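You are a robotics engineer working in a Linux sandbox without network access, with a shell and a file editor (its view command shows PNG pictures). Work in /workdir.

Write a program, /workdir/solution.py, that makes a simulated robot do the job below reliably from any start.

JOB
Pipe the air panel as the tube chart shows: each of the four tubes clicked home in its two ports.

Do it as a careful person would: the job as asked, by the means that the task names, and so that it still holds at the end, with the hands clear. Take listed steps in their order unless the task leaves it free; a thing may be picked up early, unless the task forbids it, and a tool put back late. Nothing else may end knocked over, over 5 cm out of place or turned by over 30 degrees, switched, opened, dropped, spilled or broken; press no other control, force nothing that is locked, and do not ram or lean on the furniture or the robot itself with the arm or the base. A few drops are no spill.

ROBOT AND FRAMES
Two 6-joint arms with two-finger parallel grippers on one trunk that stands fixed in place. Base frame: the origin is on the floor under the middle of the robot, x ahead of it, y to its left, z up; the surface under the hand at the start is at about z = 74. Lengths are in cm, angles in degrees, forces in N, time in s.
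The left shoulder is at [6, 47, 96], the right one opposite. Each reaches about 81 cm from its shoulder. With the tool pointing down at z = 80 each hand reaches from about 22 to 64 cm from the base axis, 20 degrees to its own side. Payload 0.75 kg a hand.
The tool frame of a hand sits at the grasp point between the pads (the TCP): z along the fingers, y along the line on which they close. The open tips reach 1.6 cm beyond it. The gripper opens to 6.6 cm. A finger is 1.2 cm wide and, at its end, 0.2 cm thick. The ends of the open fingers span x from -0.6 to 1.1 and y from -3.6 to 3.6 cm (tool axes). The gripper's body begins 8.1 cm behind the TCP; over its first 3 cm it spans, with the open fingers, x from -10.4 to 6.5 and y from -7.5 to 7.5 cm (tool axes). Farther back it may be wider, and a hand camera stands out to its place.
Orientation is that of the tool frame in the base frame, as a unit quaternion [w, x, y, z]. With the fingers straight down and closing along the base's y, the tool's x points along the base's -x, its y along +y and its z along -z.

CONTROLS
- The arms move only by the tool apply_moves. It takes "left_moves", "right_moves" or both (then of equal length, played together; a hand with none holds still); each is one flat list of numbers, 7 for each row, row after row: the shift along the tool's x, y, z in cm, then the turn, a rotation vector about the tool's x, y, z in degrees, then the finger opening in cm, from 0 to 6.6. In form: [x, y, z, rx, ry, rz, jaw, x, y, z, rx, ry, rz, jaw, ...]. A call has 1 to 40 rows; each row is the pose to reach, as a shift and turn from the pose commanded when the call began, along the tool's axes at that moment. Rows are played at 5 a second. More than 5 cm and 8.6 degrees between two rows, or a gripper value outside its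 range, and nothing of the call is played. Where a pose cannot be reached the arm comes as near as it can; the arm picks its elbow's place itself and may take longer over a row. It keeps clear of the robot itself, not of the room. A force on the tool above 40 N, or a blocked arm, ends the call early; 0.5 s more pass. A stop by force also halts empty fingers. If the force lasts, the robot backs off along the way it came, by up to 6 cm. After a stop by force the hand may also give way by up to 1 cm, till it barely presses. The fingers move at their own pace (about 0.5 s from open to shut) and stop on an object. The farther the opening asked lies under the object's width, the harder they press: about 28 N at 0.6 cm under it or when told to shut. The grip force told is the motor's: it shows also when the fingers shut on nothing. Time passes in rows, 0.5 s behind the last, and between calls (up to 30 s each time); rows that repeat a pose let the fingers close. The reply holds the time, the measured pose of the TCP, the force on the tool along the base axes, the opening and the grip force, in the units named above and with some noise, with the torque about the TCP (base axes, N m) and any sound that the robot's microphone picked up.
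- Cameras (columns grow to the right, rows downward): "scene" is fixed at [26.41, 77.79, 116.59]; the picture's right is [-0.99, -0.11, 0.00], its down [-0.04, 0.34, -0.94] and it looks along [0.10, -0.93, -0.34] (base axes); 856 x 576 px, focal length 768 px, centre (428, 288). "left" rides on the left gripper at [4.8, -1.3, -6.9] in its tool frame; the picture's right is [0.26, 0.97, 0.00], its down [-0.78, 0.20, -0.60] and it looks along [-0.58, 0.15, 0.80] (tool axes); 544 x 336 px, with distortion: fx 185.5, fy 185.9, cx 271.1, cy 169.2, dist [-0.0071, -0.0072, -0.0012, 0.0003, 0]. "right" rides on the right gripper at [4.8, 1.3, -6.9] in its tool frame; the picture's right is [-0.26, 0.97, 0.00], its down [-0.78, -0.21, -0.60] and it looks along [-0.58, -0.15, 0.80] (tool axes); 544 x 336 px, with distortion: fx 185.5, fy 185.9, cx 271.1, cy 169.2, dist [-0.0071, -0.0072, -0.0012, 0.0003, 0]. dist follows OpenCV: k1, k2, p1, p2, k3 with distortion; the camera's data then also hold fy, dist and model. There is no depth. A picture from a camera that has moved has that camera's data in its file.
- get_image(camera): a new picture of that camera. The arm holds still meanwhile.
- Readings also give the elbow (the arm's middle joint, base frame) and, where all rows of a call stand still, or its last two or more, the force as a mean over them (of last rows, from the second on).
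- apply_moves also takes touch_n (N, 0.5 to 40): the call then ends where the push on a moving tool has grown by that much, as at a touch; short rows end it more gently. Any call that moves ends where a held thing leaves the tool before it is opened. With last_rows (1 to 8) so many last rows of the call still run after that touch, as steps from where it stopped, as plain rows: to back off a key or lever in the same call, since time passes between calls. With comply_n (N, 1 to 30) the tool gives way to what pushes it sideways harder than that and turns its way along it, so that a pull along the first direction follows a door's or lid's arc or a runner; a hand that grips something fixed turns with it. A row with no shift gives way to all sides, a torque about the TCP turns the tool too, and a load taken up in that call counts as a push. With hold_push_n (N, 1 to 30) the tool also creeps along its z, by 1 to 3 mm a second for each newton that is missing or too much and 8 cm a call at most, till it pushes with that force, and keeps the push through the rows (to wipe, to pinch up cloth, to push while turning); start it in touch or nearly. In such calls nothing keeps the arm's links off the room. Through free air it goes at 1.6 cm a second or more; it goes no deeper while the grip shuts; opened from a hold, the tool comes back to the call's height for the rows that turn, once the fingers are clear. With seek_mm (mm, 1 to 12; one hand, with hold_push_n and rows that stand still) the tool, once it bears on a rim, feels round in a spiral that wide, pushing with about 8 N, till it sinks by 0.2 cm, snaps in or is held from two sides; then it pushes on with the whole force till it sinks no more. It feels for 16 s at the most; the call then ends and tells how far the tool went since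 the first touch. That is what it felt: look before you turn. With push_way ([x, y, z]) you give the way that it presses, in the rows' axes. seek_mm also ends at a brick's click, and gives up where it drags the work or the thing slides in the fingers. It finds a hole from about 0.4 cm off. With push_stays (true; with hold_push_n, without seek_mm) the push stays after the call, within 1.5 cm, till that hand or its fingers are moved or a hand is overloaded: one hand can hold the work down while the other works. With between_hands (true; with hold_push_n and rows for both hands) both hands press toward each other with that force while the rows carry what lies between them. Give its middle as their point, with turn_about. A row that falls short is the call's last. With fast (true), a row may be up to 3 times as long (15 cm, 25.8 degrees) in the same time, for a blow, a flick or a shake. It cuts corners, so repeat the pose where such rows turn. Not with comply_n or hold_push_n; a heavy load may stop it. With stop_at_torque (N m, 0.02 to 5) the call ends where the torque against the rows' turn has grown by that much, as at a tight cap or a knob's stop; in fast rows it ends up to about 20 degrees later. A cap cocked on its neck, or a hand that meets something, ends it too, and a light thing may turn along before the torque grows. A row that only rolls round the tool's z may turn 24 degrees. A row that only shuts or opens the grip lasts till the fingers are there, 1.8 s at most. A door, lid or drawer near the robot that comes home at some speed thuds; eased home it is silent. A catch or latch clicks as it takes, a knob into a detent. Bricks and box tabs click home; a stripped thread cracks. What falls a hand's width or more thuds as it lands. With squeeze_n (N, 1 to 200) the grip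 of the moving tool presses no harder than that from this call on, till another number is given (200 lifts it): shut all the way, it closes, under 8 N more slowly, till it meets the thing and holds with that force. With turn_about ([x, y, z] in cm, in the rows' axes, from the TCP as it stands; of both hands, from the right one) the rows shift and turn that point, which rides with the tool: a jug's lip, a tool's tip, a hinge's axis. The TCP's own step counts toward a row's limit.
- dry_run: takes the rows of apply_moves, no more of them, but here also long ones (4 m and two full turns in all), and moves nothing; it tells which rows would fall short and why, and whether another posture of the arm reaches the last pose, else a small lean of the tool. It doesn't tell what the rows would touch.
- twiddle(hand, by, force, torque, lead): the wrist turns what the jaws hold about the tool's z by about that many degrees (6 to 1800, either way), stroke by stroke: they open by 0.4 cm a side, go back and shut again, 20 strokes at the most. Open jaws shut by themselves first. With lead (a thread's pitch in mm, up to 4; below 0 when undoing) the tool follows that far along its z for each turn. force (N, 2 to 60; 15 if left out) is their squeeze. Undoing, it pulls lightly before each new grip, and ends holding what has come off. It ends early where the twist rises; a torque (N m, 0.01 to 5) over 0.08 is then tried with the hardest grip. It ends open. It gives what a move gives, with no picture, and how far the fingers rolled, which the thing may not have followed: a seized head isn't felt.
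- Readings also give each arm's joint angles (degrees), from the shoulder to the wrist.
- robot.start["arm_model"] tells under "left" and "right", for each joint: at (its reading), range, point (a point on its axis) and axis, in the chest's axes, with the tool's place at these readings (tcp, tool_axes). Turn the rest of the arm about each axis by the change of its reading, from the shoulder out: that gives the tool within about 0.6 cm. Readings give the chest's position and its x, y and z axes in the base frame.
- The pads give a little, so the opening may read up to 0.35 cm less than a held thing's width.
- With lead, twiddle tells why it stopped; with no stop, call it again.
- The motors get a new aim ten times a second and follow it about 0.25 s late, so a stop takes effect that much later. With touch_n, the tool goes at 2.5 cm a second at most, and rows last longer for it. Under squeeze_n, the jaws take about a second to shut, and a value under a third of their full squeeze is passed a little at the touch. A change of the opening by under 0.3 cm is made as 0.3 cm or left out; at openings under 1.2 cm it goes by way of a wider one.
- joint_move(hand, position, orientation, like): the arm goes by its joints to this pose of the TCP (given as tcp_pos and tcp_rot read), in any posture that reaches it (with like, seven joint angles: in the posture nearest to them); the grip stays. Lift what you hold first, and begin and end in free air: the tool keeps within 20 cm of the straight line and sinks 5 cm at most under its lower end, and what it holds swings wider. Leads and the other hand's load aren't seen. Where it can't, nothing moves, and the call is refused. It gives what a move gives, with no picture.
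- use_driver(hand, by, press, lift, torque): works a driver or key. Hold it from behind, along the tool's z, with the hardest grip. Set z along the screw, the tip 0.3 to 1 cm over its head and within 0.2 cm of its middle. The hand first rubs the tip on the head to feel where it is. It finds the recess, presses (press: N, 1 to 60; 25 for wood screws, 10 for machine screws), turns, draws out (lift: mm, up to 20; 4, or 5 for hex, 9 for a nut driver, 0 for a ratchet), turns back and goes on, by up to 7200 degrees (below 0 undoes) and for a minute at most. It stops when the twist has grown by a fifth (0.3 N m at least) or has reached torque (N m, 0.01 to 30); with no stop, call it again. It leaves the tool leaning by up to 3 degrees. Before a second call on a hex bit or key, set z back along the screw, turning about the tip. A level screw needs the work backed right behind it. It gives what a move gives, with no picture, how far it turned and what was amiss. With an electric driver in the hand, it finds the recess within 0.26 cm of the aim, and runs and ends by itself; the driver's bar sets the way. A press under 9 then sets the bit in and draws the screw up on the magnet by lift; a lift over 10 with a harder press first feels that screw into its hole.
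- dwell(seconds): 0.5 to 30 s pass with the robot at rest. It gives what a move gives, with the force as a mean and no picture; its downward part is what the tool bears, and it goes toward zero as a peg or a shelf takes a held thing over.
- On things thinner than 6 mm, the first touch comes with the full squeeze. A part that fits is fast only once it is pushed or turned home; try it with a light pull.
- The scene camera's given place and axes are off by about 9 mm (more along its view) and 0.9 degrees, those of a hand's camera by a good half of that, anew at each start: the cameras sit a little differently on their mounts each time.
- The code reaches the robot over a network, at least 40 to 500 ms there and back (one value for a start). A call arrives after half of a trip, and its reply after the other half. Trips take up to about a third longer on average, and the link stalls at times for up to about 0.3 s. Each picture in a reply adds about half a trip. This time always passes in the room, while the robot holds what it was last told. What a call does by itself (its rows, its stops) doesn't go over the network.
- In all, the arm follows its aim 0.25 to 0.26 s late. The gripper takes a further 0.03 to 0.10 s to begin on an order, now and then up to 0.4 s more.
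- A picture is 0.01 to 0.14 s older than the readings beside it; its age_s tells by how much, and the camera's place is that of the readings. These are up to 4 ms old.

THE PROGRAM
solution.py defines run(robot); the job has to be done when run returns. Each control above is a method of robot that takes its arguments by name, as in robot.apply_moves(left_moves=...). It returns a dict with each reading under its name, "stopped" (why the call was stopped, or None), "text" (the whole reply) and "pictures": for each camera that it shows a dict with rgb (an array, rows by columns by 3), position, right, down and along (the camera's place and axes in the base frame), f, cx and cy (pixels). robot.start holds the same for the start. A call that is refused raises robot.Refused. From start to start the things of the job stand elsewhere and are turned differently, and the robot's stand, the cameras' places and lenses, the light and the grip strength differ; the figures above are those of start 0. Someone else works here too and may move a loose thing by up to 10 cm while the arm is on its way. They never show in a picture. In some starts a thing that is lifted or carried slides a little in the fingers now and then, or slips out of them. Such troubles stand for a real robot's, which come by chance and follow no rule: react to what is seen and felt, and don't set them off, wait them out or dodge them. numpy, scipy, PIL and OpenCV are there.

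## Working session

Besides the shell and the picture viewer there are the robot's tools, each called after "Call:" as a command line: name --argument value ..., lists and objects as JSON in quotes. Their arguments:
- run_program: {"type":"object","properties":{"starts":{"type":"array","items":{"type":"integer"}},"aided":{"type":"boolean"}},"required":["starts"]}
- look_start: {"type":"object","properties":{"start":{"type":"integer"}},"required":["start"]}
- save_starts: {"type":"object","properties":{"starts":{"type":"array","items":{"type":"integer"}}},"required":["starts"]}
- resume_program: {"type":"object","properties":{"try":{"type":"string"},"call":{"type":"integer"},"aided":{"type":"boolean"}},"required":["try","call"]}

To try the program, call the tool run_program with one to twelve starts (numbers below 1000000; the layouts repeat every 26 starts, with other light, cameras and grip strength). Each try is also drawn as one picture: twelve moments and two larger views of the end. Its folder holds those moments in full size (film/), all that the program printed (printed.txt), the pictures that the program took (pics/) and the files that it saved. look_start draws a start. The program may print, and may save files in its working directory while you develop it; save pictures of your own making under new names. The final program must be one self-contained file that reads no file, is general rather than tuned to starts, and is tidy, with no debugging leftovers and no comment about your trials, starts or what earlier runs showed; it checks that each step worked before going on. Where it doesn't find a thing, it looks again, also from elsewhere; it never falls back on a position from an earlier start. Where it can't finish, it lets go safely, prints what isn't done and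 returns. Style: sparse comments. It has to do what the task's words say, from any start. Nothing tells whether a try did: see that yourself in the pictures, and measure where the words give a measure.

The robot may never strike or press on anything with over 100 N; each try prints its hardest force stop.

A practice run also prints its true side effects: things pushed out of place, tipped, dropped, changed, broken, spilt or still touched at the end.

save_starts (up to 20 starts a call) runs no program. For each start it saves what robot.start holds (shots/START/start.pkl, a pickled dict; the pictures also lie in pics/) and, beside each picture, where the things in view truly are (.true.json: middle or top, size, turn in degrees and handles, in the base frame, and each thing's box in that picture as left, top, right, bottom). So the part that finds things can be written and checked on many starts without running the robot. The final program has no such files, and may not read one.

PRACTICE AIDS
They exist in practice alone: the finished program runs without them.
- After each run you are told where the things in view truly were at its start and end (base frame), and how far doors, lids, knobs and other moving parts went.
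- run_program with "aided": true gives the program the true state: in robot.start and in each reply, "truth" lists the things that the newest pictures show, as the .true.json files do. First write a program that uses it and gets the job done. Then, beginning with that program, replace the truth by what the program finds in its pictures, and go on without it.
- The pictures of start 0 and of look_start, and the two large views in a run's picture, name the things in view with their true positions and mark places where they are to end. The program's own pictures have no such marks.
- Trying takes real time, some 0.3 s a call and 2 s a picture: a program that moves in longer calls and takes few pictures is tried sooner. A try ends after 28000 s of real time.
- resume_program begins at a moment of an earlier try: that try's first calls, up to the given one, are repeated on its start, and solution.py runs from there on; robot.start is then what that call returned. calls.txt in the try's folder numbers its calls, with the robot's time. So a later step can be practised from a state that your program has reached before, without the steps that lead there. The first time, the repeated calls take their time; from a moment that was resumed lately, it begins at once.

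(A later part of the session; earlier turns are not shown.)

```bash
cd /workdir && cat src/f_room.py src/g_find.py
```

```text
def prism(outline, half_width, step=1.5):
    """Points all over a body with this x-z outline."""
    corners = np.array(outline, float)
    ring = np.vstack([np.linspace(a, b, int(np.linalg.norm(b - a) / step) + 1, endpoint=False)
                      for a, b in zip(corners, np.roll(corners, -1, 0))])
    return np.array([[x, y, z] for y in np.linspace(-half_width, half_width, int(2 * half_width / step) + 2) for x, z in ring])


HAND_BODY = np.vstack([prism([(-10.6, -9.5), (-11.8, -11.7), (-8.0, -13.7), (-3.5, -13.5), (-3.5, -11.5), (-6.8, -11.3)], 2.1),
                       prism([(-2.6, -8.1), (1.2, -8.1), (2.4, -9.8), (-3.3, -9.8)], 6.5),
                       prism([(-3.3, -11), (2, -11), (2.3, -23), (-2.6, -23)], 2.8, 2.5)])
HAND_CAMERA = prism([(5.3, -6.9), (6.4, -8.3), (5.1, -9.3), (3.9, -7.9)], 0.9, 1.0)


def hand_points(arm, opening):
    """Points on the hand in the tool frame, and the margin that each should keep."""
    fingers = []
    for side in (-1, 1):
        corners = finger(opening, side)
        fingers += [corners[:4] + t * (corners[4:] - corners[:4]) for t in (0, 0.15, 0.3, 0.5, 0.75)] + [finger_root(opening, side)]
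    points = np.vstack([*fingers, HAND_BODY, HAND_CAMERA + [0, 1.5 * arm.sign, 0]])
    return points, np.minimum(0.08 * np.linalg.norm(points[:, [0, 2]] - [-0.16, 1.64], axis=1), 1.5)


def box_distance(P, x0, x1, y0, y1, top):
    d = np.stack([np.maximum(x0 - P[..., 0], P[..., 0] - x1), np.maximum(y0 - P[..., 1], P[..., 1] - y1), P[..., 2] - top], -1)
    return np.linalg.norm(np.maximum(d, 0), axis=-1) + np.minimum(d.max(-1), 0)


def clearance(panel, X, spare=None):
    """Distance from points to the bench and all that stands on it, but for the port that is spared."""
    P = panel.local(X)
    boxes = [(*PLATE, PLATE_TOP), (-1.6, 0.3, -12.0, -9.0, 77.0), (6.9, 8.9, -22.0, -17.0, 77.0),
             (-25, 30, -90, -39, 76.5), (-1, 7, -48, -40.5, 84), (-22, 9, 34, 62, 78)] + [(*b, BLOCK_TOP) for b in BLOCKS]
    d = [P[..., 2] - TABLE, np.maximum((13.5 + 0.5 * (P[..., 2] - TABLE) - P[..., 0]) * 0.89, np.abs(P[..., 1] + 14) - 42)]
    d += [box_distance(P, *box) for box in boxes]
    for name, (x, y) in PORTS.items():
        if name != spare:
            d.append(box_distance(P, x - 0.7, x + 0.7, y - 0.7, y + 0.7, MOUTH + 3.0 * (name in panel.filled)))
    return np.min(d, 0)


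def grip_point(slant, bite):
    """Where the middle of a plug's body lies in the tool frame, its stem slanted from the fingers' line."""
    s, c = np.sin(np.radians(slant)), np.cos(np.radians(slant))
    return (0.82 * s + 1.64 * c - 0.7) * np.array([s, 0, c]) + (0.16 * c + 1.64 * s - bite) * np.array([-c, 0, s])


def grip_pose(plug, slant, side, bite):
    """The tool's pose on a plug; the fingers' tips pass its axis by the bite, towards this side."""
    s, c = np.sin(np.radians(slant)), np.cos(np.radians(slant))
    d = unit(side - (side @ plug.a) * plug.a)
    x, z = s * plug.a - c * d, c * plug.a + s * d
    R = np.column_stack([x, np.cross(z, x), z])
    return plug.c - R @ grip_point(slant, bite), R


def approach(slant):
    """The way, in the tool frame, on which the hand comes to a plug: across it and along the camera's sight."""
    return unit([-np.cos(np.radians(slant)) - 0.58, 0, np.sin(np.radians(slant)) + 0.8])


def upright_pose(held, azimuth, tip):
    """The tool's pose that puts a held plug's tip there, stem down."""
    y = unit(np.eye(3)[1] - held.a[1] * held.a)
    side = np.cross(UP, heading(azimuth))
    R = np.column_stack([np.cross(side, -UP), side, -UP]) @ np.array([np.cross(y, held.a), y, held.a])
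    return tip - R @ held.at(TIP), R


def arch(first, second):
    """Points on the bow that a tube makes between its plugs, and in the opening under it."""
    t = np.linspace(0, 1, 21)[:, None]
    a, b = first.at(-BODY_HALF), second.at(-BODY_HALF)
    for h in range(2, 24):
        bow = (1 - t) ** 2 * (a + 2 * t * a - 3 * t * h * first.a) + t ** 2 * (3 * b - 2 * t * b - 3 * (1 - t) * h * second.a)
        if np.linalg.norm(np.diff(bow, axis=0), axis=1).sum() > TUBE_LENGTH - 0.5:
            break
    return np.vstack([bow + k * (a + t * (b - a) - bow) for k in np.linspace(0, 1, 7)])


def line(start, end, step=3.0):
    turn = rotvec(end[1] @ start[1].T)
    n = int(np.ceil(max(np.linalg.norm(end[0] - start[0]) / step, np.degrees(np.linalg.norm(turn)) / 6) - 0.01))
    return [(start[0] + (end[0] - start[0]) * t, rot(turn * t) @ start[1]) for t in np.arange(1, n + 1) / max(n, 1)]


def route(arm, stops):
    """Readings that lead through these true poses on straight lines, while the wrist turns joint by joint; none out of reach."""
    poses, a = [arm.aim], arm.aim[0]
    qa = arm.q if arm.inverse(*arm.aim) is None else arm.inverse(*arm.aim)
    for stop in stops:
        b, R = arm.as_read(*stop)
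        qb = arm.inverse(b, R)
        if arm.slack(qb) < 0:
            if stop is stops[-1]:
                return []
            continue
        n = int(max(np.linalg.norm(b - a) / 3, np.abs(qb - qa).max() / 6) + 0.9)
        for t in np.arange(1, n + 1) / n:
            swing, turned = arm.forward(qa + t * (qb - qa))[:2]
            straight = a + t * (b - a)
            swing[2] = max(swing[2], straight[2])
            options = [straight + k * (swing - straight) for k in np.linspace(0, 1, 6)]
            poses.append((next((p for p in options if arm.slack(arm.inverse(p, turned)) > 0.5), swing), turned))
        a, qa = b, qb
    return [pose for start, end in zip(poses, poses[1:]) for pose in line(start, end, 3.5)] + poses[-1:]
def thick_spots(view, mask):
    """Pixels at which a colour is too thick to be a tube on the table."""
    solid = cv2.morphologyEx((mask > 0.5).astype(np.uint8), cv2.MORPH_CLOSE, np.ones((2, 2), np.uint8))
    width = cv2.GaussianBlur(cv2.distanceTransform(solid, cv2.DIST_L2, 5), (0, 0), 1.0)
    px = np.argwhere((width >= ndimage.maximum_filter(width, 5)) & (width > 1.3))[:, ::-1].astype(float)
    radius = BODY_R * view.f[0] / np.maximum(view.depth(view.on_level(px, TABLE + BODY_R)), 3)
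    spots = []
    for i in np.argsort(-sample(width, px) / radius):
        if sample(width, px[i]) > 0.5 * radius[i] and all(np.linalg.norm(px[i] - s) > 1.2 * radius[i] for s in spots):
            spots.append(px[i])
    return np.reshape(spots[:40], (-1, 2))


def likeness(view, mask, c, a):
    """Up to 1: how much the picture shows a body at each c, with the tube behind it and no colour ahead."""
    ray = unit(c - view.p)
    side = unit(np.cross(a, ray))
    ahead = np.cross(ray, side)
    slope = np.abs(np.sum(a * ray, 1, keepdims=True))
    half = BODY_HALF * np.sqrt(1 - slope ** 2) + BODY_R * slope

    def seen(*places):
        X = np.array([c + (k * half + gap) * ahead + s * y * side for k, gap, y in places for s in (-1, 1)])
        return sample(mask, view.project(X))

    body = seen((0, 0, 0.52), (0.6, 0, 0.5), (-0.6, 0, 0.48), (0.8, 0, 0.2), (-0.8, 0, 0.2)).mean(0)
    flank = seen((0, 0, 1.1), (0.6, 0, 1.1), (-0.6, 0, 1.1), (-1, -0.5, 0.75)).mean(0)
    front = seen((1, 0.4, 0.15), (1, 0.4, 0.5), (1, 1.0, 0.15)).mean(0)
    tail = (seen((-1, -0.45, 0.12)).max(0) + seen((-1, -1.1, 0.18)).max(0)) / 2
    return body - 0.8 * flank - 0.7 * front - 0.3 * (1 - tail)


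def in_field(panel, colour, X):
    """Whether a loose plug of this colour can be at these places; the red service box stands to the left of the mat."""
    P = panel.local(X)
    inside = (X[:, 0] > 15) & (P[:, 1] > -38) & (P[:, 1] < (31 if colour == 'red' else 42)) & (X[:, 2] < 95)
    for name in panel.ports(colour, True):
        inside &= np.linalg.norm(X - panel.port(name, HOME + 3), axis=1) < 29
    return inside & (clearance(panel, X) > 0.1)


def find_plugs(panel, views, colour, rng, misled):
    """The loose plugs of a colour that the pictures show, the clearest first. Places that misled before count less."""
    masks = []
    for view in views:
        mask = view.share(colour).copy()
        for name in PORTS:
            if colour in ('blue', panel.filled.get(name)) and view.depth(panel.port(name)) > 3:
                top = MOUTH + 2.7 * (panel.filled.get(name) == colour)
                view.paint(mask, cylinder(panel.port(name, COLLAR_FOOT - 0.1), panel.port(name, top + 0.1), 0.95), 0)
        masks.append(mask)
    rays = [view.ray(thick_spots(view, mask)) for view, mask in zip(views, masks)]
    places = [view.p + d * (TABLE + BODY_R - view.p[2]) / np.minimum(d[:, 2:], -0.01) for view, d in zip(views, rays)]
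    for i, j in itertools.combinations(range(len(views)), 2):
        a, b, base = rays[i][:, None], rays[j][None], views[j].p - views[i].p
        n = np.cross(a, b)
        s, t = (np.sum(np.cross(base, d) * n, -1, keepdims=True) / np.maximum(np.sum(n * n, -1, keepdims=True), 1e-6) for d in (b, a))
        first, second = views[i].p + s * a, views[j].p + t * b
        meet = (np.linalg.norm(first - second, axis=-1) < 1.0) & (first[..., 2] > TABLE + 1.1) & (np.minimum(s, t)[..., 0] > 6)
        places.append((first + second)[meet] / 2)
    places = np.vstack(places)
    places = places[in_field(panel, colour, places)]

    def score(c, a, sight):
        lowest = np.minimum(c[:, 2] - BODY_HALF * np.abs(a[:, 2]) - BODY_R * np.hypot(a[:, 0], a[:, 1]), c[:, 2] + TIP * a[:, 2] - STEM_R)
        total = -0.8 * np.maximum(TABLE - 0.15 - lowest, 0) - 0.25 * np.maximum(np.abs(a[:, 2]), a[:, 2] * 2) - 0.15 * np.clip(lowest - TABLE, 0, 1)
        total -= 0.15 * sum(np.linalg.norm(c - plug.c, axis=1) < 1.5 for plug in misled if plug.colour == colour)
        for view, mask, shown in zip(views, masks, sight):
            if shown:
                total = total + np.maximum(likeness(view, mask, c, a) - 0.3, -0.12)
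        return total

    ways = np.array([heading(h) * np.cos(t) + UP * np.sin(t) for t in np.radians([0, -30, -60, 30]) for h in range(0, 360, 15)])
    found = []
    for place in places:
        sight = [panel.in_sight(view, place[None] + 0.4 * UP)[0] for view in views]
        c, a = np.tile(place, (len(ways), 1)), ways
        for spread in (1.0, 0.6, 0.3, 0):
            values = score(c, a, sight)
            k = values.argmax()
            if values[k] < -0.1 or not spread:
                break
            c = np.vstack([c[k], c[k] + spread * rng.normal(size=(150, 3)) * [0.4, 0.4, 0.2 if len(views) > 1 else 0.1]])
            a = unit(np.vstack([a[k], a[k] + spread * rng.normal(size=(150, 3)) * 0.25]))
        found.append((c[k:k + 1], a[k:k + 1], sight))
    plugs = []
    while found and len(plugs) < 2:
        values = [score(*f)[0] for f in found]
        c, a, _ = found.pop(int(np.argmax(values)))
        if max(values) < 0.22:
            break
        plugs.append(Plug(colour, c[0], a[0]))
        plugs[-1].cover = max(values)
        for view, mask in zip(views, masks):
            if view.depth(c[0]) > 3:
                view.paint(mask, plugs[-1].body(), 0)
    return [settled(panel, plug) for plug in plugs]


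def settled(panel, plug):
    """A plug that is nearly level and nearly down lies flat."""
    rest = plug.c[2] - clearance(panel, plug.c) + BODY_R
    if rest < PLATE_TOP + BODY_R + 0.01 and abs(plug.a[2]) + (plug.c[2] - rest) / 1.2 < 0.28:
        plug.c[2], plug.a = max(rest, TABLE + BODY_R), unit(plug.a * [1, 1, 0])
    return plug


def find_again(plug, view, rng, spread):
    """The plug as one close picture shows it, or None. Such a picture tells little of its pitch, which is kept."""
    ray, mask = unit(plug.c - view.p), view.share(plug.colour)
    normal = UP if plug.a[2] == 0 else ray
    c, a = plug.c, plug.a
    for scale, count in ((spread, 3000), (0.25, 300)):
        shifts = scale * rng.normal(size=(count, 3))
        cs = c + shifts - 0.8 * np.outer(shifts @ normal, normal)
        axes = rot(np.outer(rng.normal(size=count), normal) * min(0.4 * scale, 0.25)) @ a
        values = likeness(view, mask, cs, axes) - 0.05 * np.linalg.norm(cs - plug.c, axis=1) - 0.003 * angle(axes, plug.a)
        c, a = cs[values.argmax()], axes[values.argmax()]
    prior, pitch = firmness(1.0, 15), unit(np.cross(a, normal))
    prior[:3, :3] += np.outer(normal, normal) / 0.35 ** 2
    prior[3:, 3:] += np.outer(pitch, pitch) / np.radians(1.0) ** 2
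    fit = Plug(plug.colour, c - (c - plug.c) @ normal * normal, a).fitted([view], prior, (6, 4, 3, 2, 2))
    if plug.a[2] == 0:
        fit.a = unit(fit.a * [1, 1, 0])
    return fit if fit.cover > 0.35 else None




def covers(panel, views):
    """For each pair (under, over): in how many pictures the one tube's run is broken by the other."""
    votes = collections.Counter()
    for view, under in itertools.product(views, CHART):
        count, labels, stats, _ = cv2.connectedComponentsWithStats((view.share(under) * (1 - view.hidden) > 0.5).astype(np.uint8))
        pieces = [np.argwhere(labels == k)[:, ::-1] for k in range(1, count) if stats[k, cv2.CC_STAT_AREA] >= 15]
        found = set()
        for a, b in itertools.combinations(pieces, 2):
            gaps, nearest = cKDTree(a).query(b)
            bridge = np.linspace(a[nearest[gaps.argmin()]], b[gaps.argmin()], 14)
            X = panel.local(view.on_level(bridge, TABLE + 0.5))
            if np.linalg.norm(X[0] - X[-1]) < 7 and X[:, 0].max() < PLATE[0] + 1.5 and np.abs(X[:, 1]).max() < 29:
                found |= {over for over in CHART if over != under and sample(view.share(over), bridge).mean() > 0.3}
        votes.update((under, over) for over in found)
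    return votes
```

```bash
cd /workdir && cat src/h_plan.py src/x_log.py
```

```text
SLANTS, ROLLS = (52, 60, 68, 76), (0, -15, 15, -30, 30, -50, 50, -75, 75, -105, 105, -140, 140)
# How far from its port a half-piped tube ends, the length between a tube's plugs, and the height at which a tube hangs free.
TAIL, SPAN, HANG = 19.5, 31.5, 109.0
GOES_BEFORE = {'red': (), 'green': ('red',), 'blue': ('red',), 'yellow': ('red', 'blue')}
# With no port the plug is only laid elsewhere; it may then be held by its tube, so far back.
Plan = collections.namedtuple('Plan', 'cost arm plug slant side port back')


def in_grip(colour, slant):
    return Plug(colour, grip_point(slant, BITE), [np.sin(np.radians(slant)), 0, np.cos(np.radians(slant))])


def trail(axis):
    """1 or -1 if the tube of a plug that points this way lies to its right or left, else 0."""
    return int(np.round(axis[1]))


class Planner:
    """Weighs the ways to take a plug and to stand it in a port; the lower the cost, the safer the way."""

    def __init__(self, panel, arms, eye):
        self.panel, self.arms, self.eye = panel, arms, eye
        self.shapes = {arm: hand_points(arm, GAPE) for arm in arms}
        self.failures, self.used = [], []
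        self.update([], {})

    def update(self, views, loose):
        """Takes in a survey: its pictures, and the loose plugs of each colour."""
        self.views, self.places, self.bows = views, {}, {}
        for colour in CHART:
            ends = [self.panel.seated(name, colour) for name in self.panel.ports(colour, True)]
            if ends:
                self.bows[colour] = arch(*(ends + loose.get(colour, []) + ends)[:2])

    def tubes(self, colour=None, free=None, own=None):
        """The standing tubes. That of this colour counts only away from the plug that is to be free, or as given."""
        bows = [bow for c, bow in self.bows.items() if c != colour]
        own = self.bows.get(colour) if own is None else own
        if free is not None and own is not None:
            bows.append(own[np.linalg.norm((own - free.c) * [1, 1, 0.3], axis=1) > 5])
        return cKDTree(np.vstack([np.zeros((1, 3))] + bows))

    def hazards(self, arm, poses, tubes, spare=None):
        """For each pose: the hand's least gap beyond its margins, and the cost of all that it comes too near."""
        points, margin = self.shapes[arm]
        X = np.array([p + points @ R.T for p, R in poses])
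        tips = points[:, 2] > 0.5
        gap = (clearance(self.panel, X + 0.5 * tips[:, None] * UP, spare) - np.where(tips, 0.1, margin)).min(1)
        tangle = np.maximum(2.2 - tubes.query(X, distance_upper_bound=3)[0], 0).sum(1)
        stand = np.maximum(np.minimum(19 - X[..., 0], 89 - X[..., 2]), 0).max(1)
        return gap, 4 * np.maximum(0.3 - gap, 0) + 0.1 * tangle + 1.5 * stand

    def pose_cost(self, arm, p, R, back, tubes, spare=None):
        slack = arm.slack(arm.reach(p - 0.5 * UP, R))
        slack = min(slack, arm.slack(arm.reach(p + back, R))) if slack > 3 else slack
        if slack <= 3:
            return np.inf
        gap, cost = self.hazards(arm, [(p, R)], tubes, spare)
        return np.inf if gap[0] < -0.2 else 8 / slack + cost[0]

    def allows(self, arm, p, R, spare=None):
        """Whether a pose near a planned one will still do."""
        return arm.slack(arm.reach(p, R)) > 0.5 and self.hazards(arm, [(p + 0.4 * UP, R)], self.tubes(), spare)[0][0] > -0.7

    def path_cost(self, arm, poses, tubes):
        gap, cost = self.hazards(arm, poses, tubes)
        cost += 0.03 + 10 * np.maximum(-0.5 - gap, 0)
        if arm.held:
            X = np.array([[p + R @ arm.held.at(t) for t in (-BODY_HALF, TIP)] for p, R in poses])
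            cost += 3 * np.maximum(1.2 - np.minimum(clearance(self.panel, X), tubes.query(X)[0]), 0).max(1)
            for name in self.panel.ports(arm.held.colour, True):
                cost += 2 * np.maximum(np.linalg.norm(X[:, 0] - self.panel.port(name, HOME + 3), axis=1) - 22, 0)
        return cost.sum()

    def bite(self, plug, slant, side, most=BITE):
        """How far the fingers' tips can pass the plug's axis."""
        p, R = grip_pose(plug, slant, side, most)
        tips = np.vstack([finger(GAPE - 0.5, s)[:4] for s in (-1, 1)])
        return most + min(clearance(self.panel, p + tips @ R.T).min() - 0.05, 0)

    def grips(self, arm, plug, slants, rolls, tubes):
        """(cost, slant, side) for each way in which the arm can take the plug."""
        down = unit(plug.a[2] * plug.a - UP + [1e-3, 0, 0])
        for roll, slant in itertools.product(rolls, slants):
            side = rot(plug.a * np.radians(roll)) @ down
            bite = self.bite(plug, slant, side)
            if bite > 0.38:
                p, R = grip_pose(plug, slant, side, bite)
                cost = self.pose_cost(arm, p, R, -6 * R @ approach(slant), tubes)
                if cost < np.inf:
                    yield cost + 5 * (BITE - bite) + abs(roll) / 50 + abs(slant - SLANTS[0]) / 20, slant, side

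    def place(self, arm, held, port, trails=0):
        """The cost of the best azimuth at which to stand a held plug in a port, and that azimuth.

        A hand that comes round to the side on which a loose tube trails sweeps it behind the panel."""
        mouth, here, best = self.panel.port(port), self.panel.seated(port, held.colour), (np.inf, None)
        bows = [arch(self.panel.seated(name, held.colour), here) for name in self.panel.ports(held.colour, True)]
        tubes = self.tubes(held.colour, here, *bows[:1]) if bows else self.tubes(held.colour)
        for azimuth in range(-110, 111, 5):
            p, R = upright_pose(held, azimuth, mouth - UP)
            cost = self.pose_cost(arm, p, R, 6 * UP - 4 * heading(azimuth), tubes, port)
            if cost < best[0]:
                cost += np.clip((angle(heading(azimuth), (self.eye - mouth) * [1, 1, 0]) - 85) / 10, 0, 2.5)
                cost += 0.1 * max(32 - arm.reach(p, R)[4], 0) + (abs(azimuth) / 90) ** 2
                cost += 0 if bows else max(trails * azimuth - 30, 0) / 12
                best = min(best, (cost, azimuth), key=lambda way: way[0])
        return best

    def place_cost(self, arm, colour, slant, port, trails=0):
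        key = arm, slant, port, trails
        if key not in self.places:
            self.places[key] = self.place(arm, in_grip(colour, slant), port, trails)[0]
        return self.places[key]

    def prospect(self, plug, port):
        """What it would cost to take a plug from this place to the port."""
        tubes = self.tubes(plug.colour)
        return min([10] + [cost + self.place_cost(arm, plug.colour, slant, port) for arm in self.arms
                           for cost, slant, _ in self.grips(arm, plug, SLANTS[:3], (0, -30, 30), tubes)])

    def crowding(self, plug):
        """The cost of other tubes that lie on the plug or where the fingers go."""
        side = unit(np.cross(UP, plug.a))
        X = np.array([plug.at(t) + y * side + z * UP for t in (-0.6, 0, 0.6, 1.2) for y, z in
                      ((-1.6, -0.4), (-1.1, -0.4), (0, 0.8), (1.1, -0.4), (1.6, -0.4))])
        others = [np.max([sample(view.share(c), view.project(X)) for c in CHART if c != plug.colour], 0)[view.shows(X)]
                  for view in self.views]
        return 15 * min((seen.mean() for seen in others if len(seen) > 15), default=0)

    def setbacks(self, arm, plug, slant, side):
        return sum(1 + (past.arm is arm) * (1.5 + (past.slant == slant) + (past.side @ side > 0.98)) for past in self.failures
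                   if past.plug.colour == plug.colour and np.linalg.norm(past.plug.c - plug.c) < 3)

    def tail_cost(self, tail, first, second):
        """What the second plug will cost once the tube stands in the first port: it comes to lean on its stem."""
        foot = self.panel.port(first, TABLE + 1.5)
        way = rot(UP * -0.15 * trail(tail.a)) @ unit((tail.c - foot) * [1, 1, 0])
        return np.mean([self.prospect(Plug(tail.colour, foot + TAIL * rot(UP * turn / 4) @ way, rot(UP * turn) @ way - 0.5 * UP), second)
                        for turn in (-0.6, 0, 0.6)])

    def direct(self, plugs):
        """The ways to seat one of these plugs, which are of one tube."""
        plans = []
        for plug in plugs:
            ports, tubes = self.panel.ports(plug.colour, False), self.tubes(plug.colour, plug)
            grips = [(arm, *grip) for arm in self.arms for grip in self.grips(arm, plug, SLANTS, ROLLS, tubes)]
            for port in ports if grips else ():
                base = self.crowding(plug) + 2 * max(0.8 - plug.cover, 0)
                for other in set(ports) - {port}:
                    base += 1.5 * (PORTS[port][0] > 0) + min([7] + [self.tail_cost(t, port, other) for t in plugs if t is not plug])
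                    base -= min([8] + [self.place_cost(arm, plug.colour, SLANTS[0], other) for arm in self.arms])
                plans += [Plan(base + cost + self.place_cost(arm, plug.colour, slant, port, trail(plug.a))
                               + self.setbacks(arm, plug, slant, side), arm, plug, slant, side, port, 0) for arm, cost, slant, side in grips]
        return [plan for plan in plans if plan.cost < np.inf]

    def lanes(self, colour):
        """(cost, plug) for the places at which a loose tube, straight behind that plug, is out of the others' way."""
        grid = self.panel.world(np.mgrid[-32:4:0.5, -36:30:0.5, 0:1].reshape(3, -1).T + (TABLE + 0.4) * UP)
        middles = self.panel.world(np.mgrid[-28:-6:1.5, -21:22:3, 0:1].reshape(3, -1).T + (TABLE + BODY_R) * UP)
        ways = np.array([heading(h) for h in range(50, 131, 10)])
        X = (middles[:, None, None] + ways[:, None] * np.linspace(-0.5, 0.5, 22)[:, None] * SPAN).reshape(-1, 22, 3)
        P = self.panel.local(X)
        cost = np.maximum(27 - X[..., 0], 0).max(1) ** 2 / 4 + np.maximum(P[..., 0] + 8, 0).max(1) ** 2 / 2
        cost += np.maximum(np.abs(P[..., 1] + 1) - 26, 0).max(1)
        for other in set(CHART) - {colour}:
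            seen = np.max([sample(view.share(other), view.project(grid)) * view.shows(grid) for view in self.views], 0) > 0.5
            if seen.any():
                gap = cKDTree(grid[seen]).query(X)[0]
                cost += (8 if other in GOES_BEFORE[colour] else 2) * np.clip((3 - gap.min(1)) / 2.2, 0, 1)
                cost += 1.5 * np.clip((3.5 - gap[:, [0, -1]]) / 2, 0, 1).sum(1)
        found, (first, second) = [], CHART[colour]
        for k in np.argsort(cost)[:30]:
            a, b = (Plug(colour, X[k, i], X[k, i] - X[k, 10]) for i in (0, -1))
            ease = min(min(self.prospect(plug, first), self.prospect(plug, second)) for plug in (a, b))
            found += [(cost[k] + ease / 2, a), (cost[k] + ease / 2, b)]
        return found

    def spots(self, colour):
        """(cost, plug) for the places at which the loose end of a half-piped tube can lie."""
        centre, free = self.panel.port(*self.panel.ports(colour, True), TABLE + BODY_R), self.panel.ports(colour, False)[0]
        targets = [(Plug(colour, centre + TAIL * heading(bearing), heading(bearing + turn)), abs(turn) / 25)
                   for bearing in range(110, 251, 10) for turn in (-25, 0, 25)]
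        return [(cost + self.crowding(t) + self.prospect(t, free), t) for t, cost in targets if clearance(self.panel, t.c + 4 * UP) > 3.6]

    def rest(self, arm, held, start):
        """The cost of the best place on the table at which to lay a held plug, and the tool's stops on the way down to it."""
        colour, best = held.colour, (np.inf, None)
        hangs = not self.panel.ports(colour, True)
        if colour not in self.places:
            self.places[colour] = sorted((self.lanes if hangs else self.spots)(colour), key=lambda place: place[0])
        tubes, slant = self.tubes(colour), max(held.slant(), SLANTS[0])
        slant = slant if hangs else max(slant, min(held.slant() + 30, 88))
        for cost, target in self.places[colour]:
            if cost < best[0]:
                R = grip_pose(target, slant, -UP, BITE)[1]
                p = target.c + 0.4 * UP - R @ held.c
                p[2] = max(p[2], TABLE + STEM_R + 0.4 - R[2] @ held.at(TIP))
                descent = ((20, HANG - 3 - p[2]), (19, 25), (9, 15), (3, 7)) if hangs else ()
                stops = [(p - back * target.a + rise * UP, R) for back, rise in (*descent, (0, 2.5))]
                cost += self.pose_cost(arm, p, R, 6 * UP, tubes) + np.linalg.norm(p - start) / 60
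                cost += sum(2 for c in self.used if np.linalg.norm(c - p) < 4)
                if cost < best[0] and all(arm.slack(arm.reach(*stop)) > 2 for stop in stops):
                    best = (cost, stops)
        return best

    def relays(self, plugs):
        """The ways to lay one of these plugs where it is easier to take."""
        plans = []
        holds = [(0, slant) for slant in (52, 65, 78, 90, 105)] + [(3.5, 40), (3.5, 58), (3.5, 76), (5.5, 40), (5.5, 58)]
        for arm, plug, (back, slant) in itertools.product(self.arms, plugs, holds):
            handle = plug.moved(-back)
            grips = list(self.grips(arm, handle, [slant], ROLLS, self.tubes(plug.colour, handle)))
            if grips:
                base = (back > 0) * 4 + back / 3 + self.crowding(handle) + self.rest(arm, in_grip(plug.colour, slant).moved(back), plug.c)[0]
                plans += [Plan(base + cost + self.setbacks(arm, plug, slant, side), arm, plug, slant, side, None, back) for cost, _, side in grips]
        return [plan for plan in plans if plan.cost < np.inf]


def next_spot(tries, azimuth, spread):
    """Where, beside the port's reckoned middle, the hole most likely is; tries are (place, whether the tip was caught there)."""
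    u, v = (g.ravel() for g in np.meshgrid(np.linspace(-0.5, 0.5, 21), np.linspace(-0.25, 0.25, 11)))
    spots = np.outer(u, heading(azimuth)) + np.outer(v, heading(azimuth + 90))

    def catch(X):
        return np.exp(-(np.linalg.norm((spots[:, None] - X)[..., :2], axis=-1) / 0.16) ** 3)

    chance = (1 + (u / spread) ** 2 / 4 + (v / 0.07) ** 2 / 4) ** -3
    for place, caught in tries:
        chance *= 0.2 + catch(place)[:, 0] if caught else 1 - 0.6 * catch(place)[:, 0]
    return spots[np.argmax(chance @ catch(spots))]
import pickle, time, traceback
ROBOT = []
class Log:
    def __init__(self, robot):
        self.r = robot; self.start = robot.start; self.Refused = robot.Refused; self.items = [('start', {}, robot.start)]; self.t = 0; self.pics = 0
        ROBOT[:] = [self]
    def __getattr__(self, name):
        f = getattr(self.r, name)
        def g(**kw):
            out = f(**kw)
            small = dict(out); small['pictures'] = {c: {k: v for k, v in p.items() if k != 'rgb'} for c, p in out['pictures'].items()}
            self.items.append((name, kw, small)); self.t = out.get('t', self.t); self.pics += name == 'get_image'
            return out
        return g
    def save(self):
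        pickle.dump(self.items, open('log.pkl', 'wb'))
NOTES = []
def fmt(x):
    if isinstance(x, float): return '%.2f' % x
    if isinstance(x, np.ndarray): return '[' + ' '.join('%.2f' % v for v in x.ravel()) + ']'
    if isinstance(x, tuple): return '(' + ' '.join(map(fmt, x)) + ')'
    return str(x)
def note(*a):
    r = ROBOT[0] if ROBOT else None
    NOTES.append(('%3d p%d %3.0fs ' % (len(r.items) - 1, r.pics, r.t) if r else '') + ' '.join(map(fmt, a)))
def extra(r):
    return [l[:170] for l in r['text'].split('\n') if not l.startswith(('t:', 'left_', 'right_', 'chest', 'left joints', 'right joints'))]
def dev_truth(job, arm, fit):
    T = [t for t in ROBOT[0].items[-1][2].get('truth') or [] if t['name'] == fit.colour + ' tube plug']
    if T:
        m = job.panel.local(arm.at(fit.at(0.7))); o = job.panel.origin
        m = m + [47.3 + 5 * round((o[0] - 47.3) / 5), 5 * round((o[1] + .2) / 5) - .2, 0]
        t = min(T, key=lambda t: np.linalg.norm(m - t['centre'])); h = unit(arm.R[:, 2] * [1, 1, 0]); e = m - t['centre']
        note('      est-truth rad/tan/z', np.array([e @ h, e @ np.cross(UP, h), e[2]]), 'tilt', angle(arm.R @ fit.a, -UP), t['tilt'])
CAP = 2000
```

```bash
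cd /workdir && cat src/i_job.py | head -480
```

```text
FINGER_HEEL = np.array([0.82, 0, 1.64])
# Ahead, aside (cm) and push (N).
NUDGES = [(0, 0, 5), (-0.15, 0, 5), (0.15, 0, 5), (0, 0.1, 6), (0, -0.1, 6), (0, 0, 8)]
# Where the right hand looks from, the left one mirroring it: place, azimuth and lean.
SURVEYS = [(30, 16, 102, 0, 0), (34, 24, 100, 35, 0), (30, 17, 100, 0, 20), (49, 27, 99, 80, 0), (26, 22, 98, -20, 0), (44, 15, 104, 20, -10)]


class Job:
    def __init__(self, robot):
        self.robot, self.rng = robot, np.random.default_rng(0)
        self.arms = [Arm(robot, side) for side in ('left', 'right')]
        self.panel, self.clicked, self.misled = None, set(), []
        self.presses, self.shifts = collections.Counter(), collections.Counter()

    def locate(self):
        """Finds the panel, and the errors of all three cameras."""
        scene = View(self.robot.start['pictures']['scene'])
        views = [View(self.robot.start['pictures'][arm.side]) for arm in self.arms]
        for arm, view in zip(self.arms, views):
            arm.calibrate([(view, arm.opening)])
        for _ in range(4):
            self.panel, self.scene_error = find_panel(scene, self.rng)
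            if self.panel:
                break
            for arm in self.arms:
                arm.play(route(arm, [self.aside(arm)]))
            scene, views = View(self.robot.get_image(camera='scene')['pictures']['scene']), None
        else:
            raise Trouble('the panel was not found')
        self.planner = Planner(self.panel, self.arms, scene.p)
        shifts = []
        for variant in range(len(SURVEYS)):
            if variant or not views:
                self.overlook(variant)
                views = [arm.picture() for arm in self.arms]
            for arm, view in zip(self.arms, views):
                probe = copy.copy(arm)
                probe.spread = arm.spread + np.diag([0] * 6 + [2, 2, 0])
                if probe.register(probe.place(view), self.panel, self.rng) >= 30:
                    shifts.append((probe.p - arm.p) * [1, 1, 0])
            if shifts:
                self.panel.origin -= np.mean(shifts, 0)
                self.scene_error[:3] -= np.mean(shifts, 0)
                break
        for arm, view in zip(self.arms, views):
            good = arm.register(arm.place(view), self.panel, self.rng)
            note('init', arm.side, good, arm.p - arm.read_p)
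        note('panel', self.panel.origin, np.degrees(self.panel.R[1, 0]), self.scene_error)
        return [scene.moved(self.scene_error), *views]

    def scene(self):
        return View(self.robot.get_image(camera='scene')['pictures']['scene']).moved(self.scene_error)

    def look(self, arm):
        view = arm.picture()
        p = arm.p  # DEV
        good = arm.register(view, self.panel, self.rng)
        note('  look', arm.side, good, arm.p - p)
        return view

    def travel(self, arm, arrivals, heights, tubes):
        """Goes by the safest of several paths: up, away from the panel, across, and through one of these lists of stops."""
        paths, shifts = [], [np.zeros(3)]
        if arm.p[2] < 95:
            shifts += [np.array([min(self.panel.origin[0] - 17 - arm.p[0], -3), 0, 0]), -9 * unit(arm.R[:, 2] * [1, 1, 0])]
        for height, shift, stops in itertools.product(heights, shifts, arrivals):
            low, high = (arm.p + UP * max(z - arm.p[2], 0) for z in (85.5, height))
            over = stops[0][0] + UP * max(height - stops[0][0][2], 0)
            poses = route(arm, [(low, arm.R), (low + shift, arm.R), (high + shift, arm.R), (over, stops[0][1]), *stops])
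            if poses:
                paths.append((self.planner.path_cost(arm, poses, tubes), poses))
        paths.sort(key=lambda path: path[0])
        if not paths:
            raise Trouble('out of reach')
        note('  path', np.array([path[0] for path in paths[:6]]), len(paths[0][1]))
        arm.play(next((poses for cost, poses in paths if cost < paths[0][0] + 10 and arm.can(poses)), paths[0][1]))

    def aside(self, arm):
        return np.array([26.0, -36 * arm.sign, 112]), tool_axes(20 * arm.sign, 0)

    def overlook(self, variant):
        """Takes both hands up over the bench, open."""
        x, y, z, azimuth, lean = SURVEYS[variant % len(SURVEYS)]
        for arm in sorted(self.arms, key=lambda a: a.p[2]):
            pose = np.array([x, 0.5 * self.panel.origin[1] - y * arm.sign, z]), tool_axes(azimuth * arm.sign, lean)
            for _ in range(3):
                try:
                    self.travel(arm, [[pose]], (94, 99), self.planner.tubes())
                    if arm.jaw < OPEN:
                        arm.grip(OPEN, 1)
                    break
                except Trouble as trouble:
                    note('!!!! trouble overlook', trouble)
                    self.withdraw(arm)
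            if not arm.aim_known:
                arm.restate_aim()

    def survey(self, variant):
        self.overlook(variant)
        return [self.scene()] + [self.look(arm) for arm in self.arms]

    def missed(self, port, views):
        """Whether more pictures show the port bare than with its plug."""
        colour = self.panel.filled[port]
        X = np.array([self.panel.seated(port, colour).at(t) for t in np.linspace(-0.9, 0.7, 6)])
        shares = [{c: sample(view.share(c), view.project(X)).mean() for c in CHART} for view in views if view.shows(X).all()]
        note('  seat', port, np.array([s[colour] for s in shares]), np.array([sum(s.values()) for s in shares]))
        return sum(sum(s.values()) < 0.3 for s in shares) > sum(s[colour] > 0.7 for s in shares)

    def inspect(self, views):
        """Checks that the plugs still stand in their ports; from more sides if one is missed or was heard to pop out."""
        filled = self.panel.filled
        if any(arm.pops for arm in self.arms) or any(self.missed(port, views) for port in filled):
            views = self.survey(1)[1:] + self.survey(2) + views[1:]
            lost = [port for port in filled if self.missed(port, views)]
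            for port in lost:
                note('!!!! trouble gone', port)
                del filled[port]
            heights = {port: self.panel.seated(port, colour).fitted(views, firmness([0.15, 0.15, 0.5], 4), (4, 3, 2, 2)).c[2]
                       for port, colour in filled.items()}
            doubts = max(sum(arm.pops for arm in self.arms) - len(lost), 0)
            self.clicked -= {*lost, *sorted(heights, key=heights.get, reverse=True)[:doubts]}
            note('  heights', heights, doubts)
            for arm in self.arms:
                arm.pops = 0
        return views

    def loose_plugs(self, views):
        """The plugs of each unfinished tube that are in no port. One that stands in its port counts as put there."""
        loose = {}
        for colour in CHART:
            plugs = find_plugs(self.panel, views, colour, self.rng, self.misled) if self.panel.ports(colour, False) else []
            for plug, port in itertools.product(list(plugs), self.panel.ports(colour, False)):
                if np.linalg.norm(plug.c - self.panel.port(port, HOME + 0.3)) < 1.0 and plug.a[2] < -0.8:
                    self.panel.filled[port] = colour
                    plugs.remove(plug)
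            if self.panel.ports(colour, False):
                loose[colour] = plugs[:len(self.panel.ports(colour, False))]
                note('found', colour, *[(p.c, p.a, round(p.cover, 2)) for p in loose[colour]])
        return loose

    def priorities(self, views, loose):
        """For each tube, how long piping it and shifting it should wait.

        A begun tube goes first, then one that lies across the panel, then those whose ports lie behind the others.
        A tube that another lies on waits till that one is off."""
        whole = [colour for colour in loose if not self.panel.ports(colour, True)]
        pipe = {colour: (colour in whole) * (20 * (whole != list(loose)) + 15 * any(c in loose for c in GOES_BEFORE[colour])) for colour in loose}
        shift = {colour: wait + 3 * self.shifts[colour] for colour, wait in pipe.items()}
        for colour in whole:
            if self.shifts[colour] < 3 and (len(loose[colour]) < 2 or any(self.panel.local(p.c)[0] > PLATE[0] + 1 for p in loose[colour])):
                pipe[colour], shift[colour] = pipe[colour] + 25, 20 * (whole != list(loose)) - 10
        votes = covers(self.panel, views)
        pairs = [(a, b) for (a, b), n in votes.items() if {a, b} <= set(whole) and n >= votes[b, a] and self.shifts[b] < 3]
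        for under, over in pairs * 2:
            shift[over] = min(shift[over], shift[under])
        for under in {under for under, _ in pairs}:
            pipe[under], shift[under] = pipe[under] + 25, shift[under] + 25
        note('prio', pipe, shift, dict(votes))
        return pipe, shift

    def choose(self, views, loose):
        """The best next thing to do with one of the loose plugs."""
        self.planner.update(views, loose)
        pipe, shift = self.priorities(views, loose)
        options = [(pipe[c], self.planner.direct, c) for c in loose] + [(shift[c] + 3, self.planner.relays, c) for c in loose]
        plans = []
        for wait, ways, colour in sorted(options, key=lambda option: option[0]):
            if all(plan.cost > wait + (5 if ways == self.planner.relays else 1) for plan in plans):
                plans += [plan._replace(cost=plan.cost + wait) for plan in ways(loose[colour])]
        for plan in sorted(plans, key=lambda plan: plan.cost)[:30]:
            p, R = grip_pose(plan.plug.moved(-plan.back), plan.slant, plan.side, BITE)
            if plan.arm.can(route(plan.arm, [(p + [-0.7, 0, 6], R), (p - [0.7, 0, 0], R)]) or [plan.arm.aim]):
                return plan
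        return None

    def pick(self, plan):
        """Takes a plug by its body, or by its tube, and lifts it."""
        _, arm, plug, slant, side, _, back = plan
        bite, way = self.planner.bite(plug.moved(-back), slant, side, 1.3 if back else BITE), approach(slant)
        p, R = grip_pose(plug.moved(-back), slant, side, bite)
        arm.jaw = 4.0
        self.travel(arm, [[(p - 5.5 * R @ way, R)]], (93, 99), self.planner.tubes(plug.colour, plug.moved(-back)))
        for spread in (1.3, 0.6, 0.6, 0.6, 0.6):
            plug = find_again(plug, self.look(arm), self.rng, spread)
            if plug is None:
                self.misled.append(plan.plug)
                raise Trouble('the plug is not where it was')
            p, R = grip_pose(plug.moved(-back), slant, side, bite)
            off = R.T @ (p - arm.p) - 2.2 * way
            note('  plug', plug.c, plug.a, plug.cover, 'off', off, np.degrees(rotvec(R @ arm.R.T)))
            if np.linalg.norm(off) < 0.8 and np.linalg.norm(rotvec(R @ arm.R.T)) < 0.1:
                break
            if not self.planner.allows(arm, p + max(plan.plug.c[2] - plug.c[2], 0) * UP, R):
                raise Trouble('the plug cannot be taken this way')
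            arm.jaw = GAPE
            arm.steer(p - 2.2 * R @ way, R)
        else:
            raise Trouble('the hand did not settle at the plug')
        point, goal, way = grip_point(slant, bite), plug.at(-back), R @ way
        if abs(off[1]) > 0.2:
            arm.creep(point, goal - 1.9 * way)
        arm.steer(p - 0.5 * way, R)
        note('  down', arm.at(point) - goal)
        if (goal - arm.at(point)) @ way > 1.1:
            raise Trouble('something is in the way of the fingers')
        if bite < BITE:
            arm.creep(point, goal + 0.05 * UP, 2.0)
        else:
            arm.creep(point, goal)
        note('  down', arm.at(point) - goal, arm.force)
        arm.grip(0)
        note('  grip', arm.opening)
        if arm.holds() != ('tube' if back else 'plug'):
            raise Trouble('the fingers missed the plug')
        arm.held = Plug(plug.colour, arm.R.T @ (plug.c - arm.p) * [1, 0, 1], arm.R.T @ plug.a * [1, 0, 1])
        arm.steer(arm.p - way + 2 * UP, arm.R)
        if not back:
            self.check_hold(arm, [self.look(arm)], False)

    def check_hold(self, arm, views, steady=True):
        """Brings the knowledge of how the plug lies in the hand up to date; steady, it has hardly moved since the last look."""
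        if arm.holds() != 'plug':
            arm.held = arm.held.moved(2)
            raise Trouble('the plug left the fingers')
        held, views = arm.held, [arm.on_held(view) for view in views]
        wide, reaches = firmness([0.5, 0.05, 0.5], [2, 10, 2]), (9, 6, 4, 3, 2, 2)
        free = held.fitted(views[:1], wide, reaches)
        if free.cover < 0.55:
            slid = [Plug(held.colour, held.at(along), rot([0, turn, 0]) @ held.a).fitted(views[:1], wide, reaches)
                    for along in (-1, 0, 1) for turn in (-0.45, 0, 0.45)]
            free = max([free] + slid, key=lambda f: f.cover + 0.15 * (f is free))
        if free.cover < 0.22:
            raise Trouble('the plug is not well held')
        # The hand's own camera tells little of how far off the plug is and how it slants.
        shift, turn, surprise = (0.1, 3.5, 25) if steady else (0.25, 5, 10)
        sight = unit(free.c - views[0].p)
        starts = (held, Plug(held.colour, free.c - (free.c - held.c) @ sight * sight, held.a), free)
        fits = [start.fitted(views, firmness([shift, 0.05, shift], [1.5, turn, 1.5]), (4, 3, 2, 2, 2), (0.15, 1.5)[:len(views)]) for start in starts]
        arm.held = fit = max(fits, key=lambda f: f.agreed[0] + 1.5 * sum(f.agreed[1:])
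                             - min(((f.c - held.c) @ sight / shift) ** 2 + ((f.slant() - held.slant()) / turn) ** 2, surprise))
        fit.spread = 0.1 if sum(fit.agreed[1:]) >= 14 else 0.2
        note('  held', fit.c, fit.slant(), fit.agreed, 'free', free.c, free.slant(), free.cover, arm.opening)
        dev_truth(self, arm, arm.held)  # DEV

    @staticmethod
    def check_grip(held):
        """Whether the plug lies in the fingers well enough to be put in a port."""
        slide = held.c - grip_point(held.slant(), BITE)
        along, bite = slide @ held.a, BITE + slide @ np.cross(np.eye(3)[1], held.a)
        if not (36 < held.slant() < 84 and -0.7 < along < 0.9 and bite > 0.3 - held.spread):
            note('  along', along, 'bite', bite)
            raise Trouble('the plug has slid in the fingers')

    def hoist(self, arm):
        """Lifts a loose tube by its held plug till it hangs free."""
        x, y, z = arm.R @ arm.held.a
        way = unit([x + abs(z) / 2, y, 0])
        for back in (1, 0.6, 0.3, 0, -0.4):
            poses = route(arm, [(np.r_[(arm.p - back * b * way)[:2], z], arm.R) for b, z in ((3, 88), (10, 99), (15, HANG))])
            if poses and arm.can(poses):
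                note('  hoist', back)
                arm.play(poses)
                break
        if arm.holds() == 'plug':
            with contextlib.suppress(Trouble):
                self.check_hold(arm, [self.look(arm)], False)

    def lay(self, arm):
        """Lays the held plug on the table, and a loose tube straight behind it."""
        if not self.panel.ports(arm.held.colour, True):
            self.hoist(arm)
        cost, stops = self.planner.rest(arm, arm.held, arm.p)
        if stops is None:
            raise Trouble('there is no place to lay the plug')
        p, R = stops[-1][0] - 2.3 * UP, stops[-1][1]
        note('lay', cost, p, R @ arm.held.a)
        self.planner.used.append(p)
        self.travel(arm, [stops], (max(stops[0][0][2], 85), 90)[:1 + (len(stops) == 1)], self.planner.tubes(arm.held.colour))
        self.look(arm)
        arm.steer(p, R)
        arm.release()
        self.withdraw(arm)

    def insert(self, arm, port):
        """Feels the held plug's stem into the port, as far as it goes without force."""
        self.check_grip(arm.held)
        cost, azimuth = self.planner.place(arm, arm.held, port, trail(arm.R @ arm.held.a))
        note('insert', port, azimuth, cost)
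        if azimuth is None:
            raise Trouble('the port cannot be reached with this grip')
        mouth, tries, turns = self.panel.port(port), [], 0
        p, R = upright_pose(arm.held, azimuth, mouth + 2.5 * UP)
        gates = [[(p - back * heading(azimuth) + rise * UP, R), (p + 1.5 * UP, R), (p, R)] for back, rise in ((7, 2.5), (13, 3.5))]
        self.travel(arm, gates, (85, 91), self.planner.tubes(arm.held.colour))
        while len(tries) < 8 and turns < 9:
            self.check_hold(arm, [self.look(arm), self.scene()], turns + len(tries) > 0)
            held, tip = arm.held, arm.held.at(TIP)
            tilt = angle(arm.R @ held.a, -UP)
            note('  tip', arm.at(tip) - mouth, 'tilt', tilt)
            self.check_grip(held)
            if not self.planner.allows(arm, *upright_pose(held, azimuth, mouth - UP), port):
                raise Trouble('the port cannot be reached with this grip')
            if arm.at(tip)[2] > MOUTH + 1.9 or tilt > 3 + 0.5 * turns:
                arm.steer(*upright_pose(held, azimuth, mouth + 1.1 * UP))
                turns += 1
                continue
            spot = next_spot(tries, azimuth, held.spread)
            note('  spot', spot @ heading(azimuth), spot @ heading(azimuth + 90))
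            self.peck(arm, tip, mouth + spot, azimuth)
            off = arm.at(tip) - mouth
            tries.append((off, -1.05 < off[2] < -0.1))
            if -1.2 < off[2] < -0.55:
                self.check_hold(arm, [self.look(arm), self.scene()])
                tip = arm.held.at(TIP)
                off = arm.at(tip) - mouth
                note('  in', off, angle(arm.R @ arm.held.a, -UP))
                if off[2] < -0.55 and np.linalg.norm(off[:2]) < (0.55 if off[2] > -1 else 0.3):
                    return
            arm.creep(tip, np.r_[arm.at(tip)[:2], MOUTH + 0.6])
        raise Trouble('the stem did not go in')

    def peck(self, arm, tip, spot, azimuth):
        """Lowers the stem's tip on a spot and nudges it about under a light push, for as long as it sinks."""
        for near in (0.06, 0.07, 0.09, 0.12):
            off = arm.at(tip) - spot
            if np.linalg.norm(off[:2]) < near and 0.05 < off[2] < 0.55:
                break
            arm.creep(tip, spot + (0.3 + 0.3 * min(np.linalg.norm(off[:2]), 1)) * UP)
            note('    at', arm.at(tip) - spot)
        arm.creep(tip, spot - 0.05 * UP, 2.5)
        centre, k = arm.at(tip), 0
        note('   peck', centre - spot, arm.force)
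        for _ in range(12):
            depth = MOUTH - centre[2]
            if depth > 0.88 or k >= (2 if depth > 0.66 else 3 if depth < 0.03 else len(NUDGES)):
                break
            ahead, aside, force = NUDGES[k]
            arm.creep(tip, centre + ahead * heading(azimuth) + aside * heading(azimuth + 90) - 0.15 * (depth > 0.2) * UP, force)
            note('    in', arm.at(tip) - spot, arm.force, k)
            centre, k = (arm.at(tip), 0) if arm.at(tip)[2] < centre[2] - 0.1 else (centre, k + 1)

    def standing(self, arm, port, colour):
        """The plug in the port as the hand's camera shows it between the open fingers, or None."""
        view, home = self.look(arm), self.panel.seated(port, colour)
        fits = [Plug(colour, home.at(-rise), -UP).fitted([view], firmness([0.2, 0.2, 0.6], 6)) for rise in (0, 0.6)]
        fit = max(fits, key=lambda f: f.cover)
        note('  stands', fit.c - home.c, fit.a, fit.cover)
        return fit if fit.cover > 0.3 and np.linalg.norm((fit.at(TIP) - home.c)[:2]) < 0.6 else None

    def click(self, arm, port, colour, fresh):
        """Shuts the fingers loosely round the tube and presses on the plug's shoulder till it snaps home."""
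        self.presses[port] += 1
        goal = self.panel.port(port, HOME + BODY_HALF + 0.4) + 0.08 * unit(arm.R[:, 2] * [1, 1, 0])
        for attempt in range(4):
            arm.steer(goal + 0.9 * UP - arm.R @ FINGER_HEEL, arm.R)
            plug = self.standing(arm, port, colour)
            if plug is None:
                raise Trouble('the plug does not stand in the port')
            self.panel.filled[port] = colour
            if (attempt or not fresh) and plug.c[2] < HOME + 0.25:
                return self.clicked.add(port)
            shoulder = np.r_[goal[:2], max(plug.c[2], HOME + 0.3) + BODY_HALF]
            for _ in range(4):
                off = shoulder + 0.55 * UP - arm.at(FINGER_HEEL)
                note('  heel', off)
                if np.linalg.norm(off[:2]) < 0.13 and off[2] < 0.25:
                    break
                arm.creep(FINGER_HEEL, shoulder + 0.55 * UP)
            arm.grip(0.55, 3)
            arm.creep(FINGER_HEEL, shoulder, 3.0)
            for force in (10, 17, 22, 26, 29):
                if arm.snapped or arm.at(FINGER_HEEL)[2] < goal[2] - 1.2:
                    break
                arm.creep(FINGER_HEEL, np.r_[goal[:2], arm.at(FINGER_HEEL)[2]], force)
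                note('  press', force, arm.at(FINGER_HEEL) - goal, arm.force, arm.opening)
            arm.creep(FINGER_HEEL, arm.at(FINGER_HEEL) + 0.3 * UP)
            arm.grip(GAPE)
            if arm.snapped:
                self.standing(arm, port, colour)  # DEV
                return self.clicked.add(port)
        raise Trouble('the plug did not click')

    def press_again(self, port):
        """Goes back to a plug that stands in its port but is not known to be home."""
        colour = self.panel.filled[port]
        held = in_grip(colour, SLANTS[0])
        (_, azimuth), arm = min(((self.planner.place(arm, held, port), arm) for arm in self.arms), key=lambda way: way[0][0])
        note('==== again', port, arm.side, azimuth)
        if azimuth is None:
            self.presses[port] += 1
            return
        self.make_room(arm)
        p, R = upright_pose(held, azimuth, self.panel.port(port) + 1.5 * UP)
        arm.jaw, arm.snapped = GAPE, False
        self.travel(arm, [[(p - 12 * heading(azimuth) + 3 * UP, R), (p - 4 * heading(azimuth), R)]], (93, 99), self.planner.tubes())
        self.look(arm)
        self.click(arm, port, colour, False)
        self.withdraw(arm)

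    def make_room(self, arm):
        other = self.arms[arm is self.arms[0]]
        self.travel(other, [[self.aside(other)]], (99,), self.planner.tubes())

    def withdraw(self, arm):
        """Draws the open fingers off whatever they stand round."""
        back = -arm.R @ approach(SLANTS[0])
        try:
            arm.play(route(arm, [(arm.p + 4 * back + UP, arm.R), (arm.p + 7 * back + 3 * UP, arm.R)])
                     or route(arm, [(arm.p + 3 * back + UP, arm.R)]) or route(arm, [(arm.p + 4 * UP, arm.R)]))
        except Trouble as trouble:
            note('!!!! trouble withdraw', trouble)

    def carry_out(self, plan):
        arm, colour = plan.arm, plan.plug.colour
        note('==== pipe', arm.side, colour, plan.plug.c, plan.slant, plan.side, plan.port, plan.cost, plan.back)
        self.make_room(arm)
        self.pick(plan)
        if plan.port is None:
            self.shifts[colour] += 1
            return self.lay(arm)
        arm.snapped = False
        self.insert(arm, plan.port)
        arm.release()
        self.click(arm, plan.port, colour, True)
        self.withdraw(arm)

    def recover(self):
        """Lays down what a hand holds, and frees the fingers."""
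        for arm in self.arms:
            for step in (self.lay, Arm.release, self.withdraw):
                try:
                    if arm.held and arm.holds() if step == self.lay else arm.p[2] < 95 or arm.jaw < GAPE:
                        step(arm)
                except Trouble as trouble:
                    note('!!!! trouble recover', trouble)

    def work(self):
        views, looks = self.locate(), 0
        for _ in range(90):
            if self.robot.t > CAP: break  # DEV
            views = self.inspect(views)
            loose = self.loose_plugs(views)
            unsure = [port for port in self.panel.filled if port not in self.clicked and self.presses[port] < 4]
            plan = None if unsure else self.choose(views, loose)
            if not unsure and (not loose or plan is None and looks >= 2 * len(SURVEYS)):
                break
            if not unsure:
                unseen = any(len(plugs) < len(self.panel.ports(colour, False)) for colour, plugs in loose.items())
                if plan is None or looks < (len(SURVEYS) - 1 if plan.cost > 20 else 2 if plan.cost > 15 or unseen else 0):
                    looks += 1
                    views = self.survey(looks) + views[1:5]
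                    continue
            try:
                self.press_again(unsure[0]) if unsure else self.carry_out(plan)
                views = self.survey(0)
            except Trouble as trouble:
                note('!!!! trouble', trouble)
                if unsure:
                    self.presses[unsure[0]] += 1
                else:
                    self.planner.failures.append(plan)
                self.recover()
                views = self.survey(0) + self.survey(1 + len(self.planner.failures) % 2)[1:]
            looks = 0
        print('not clicked:', [name for name in PORTS if name not in self.clicked])
```

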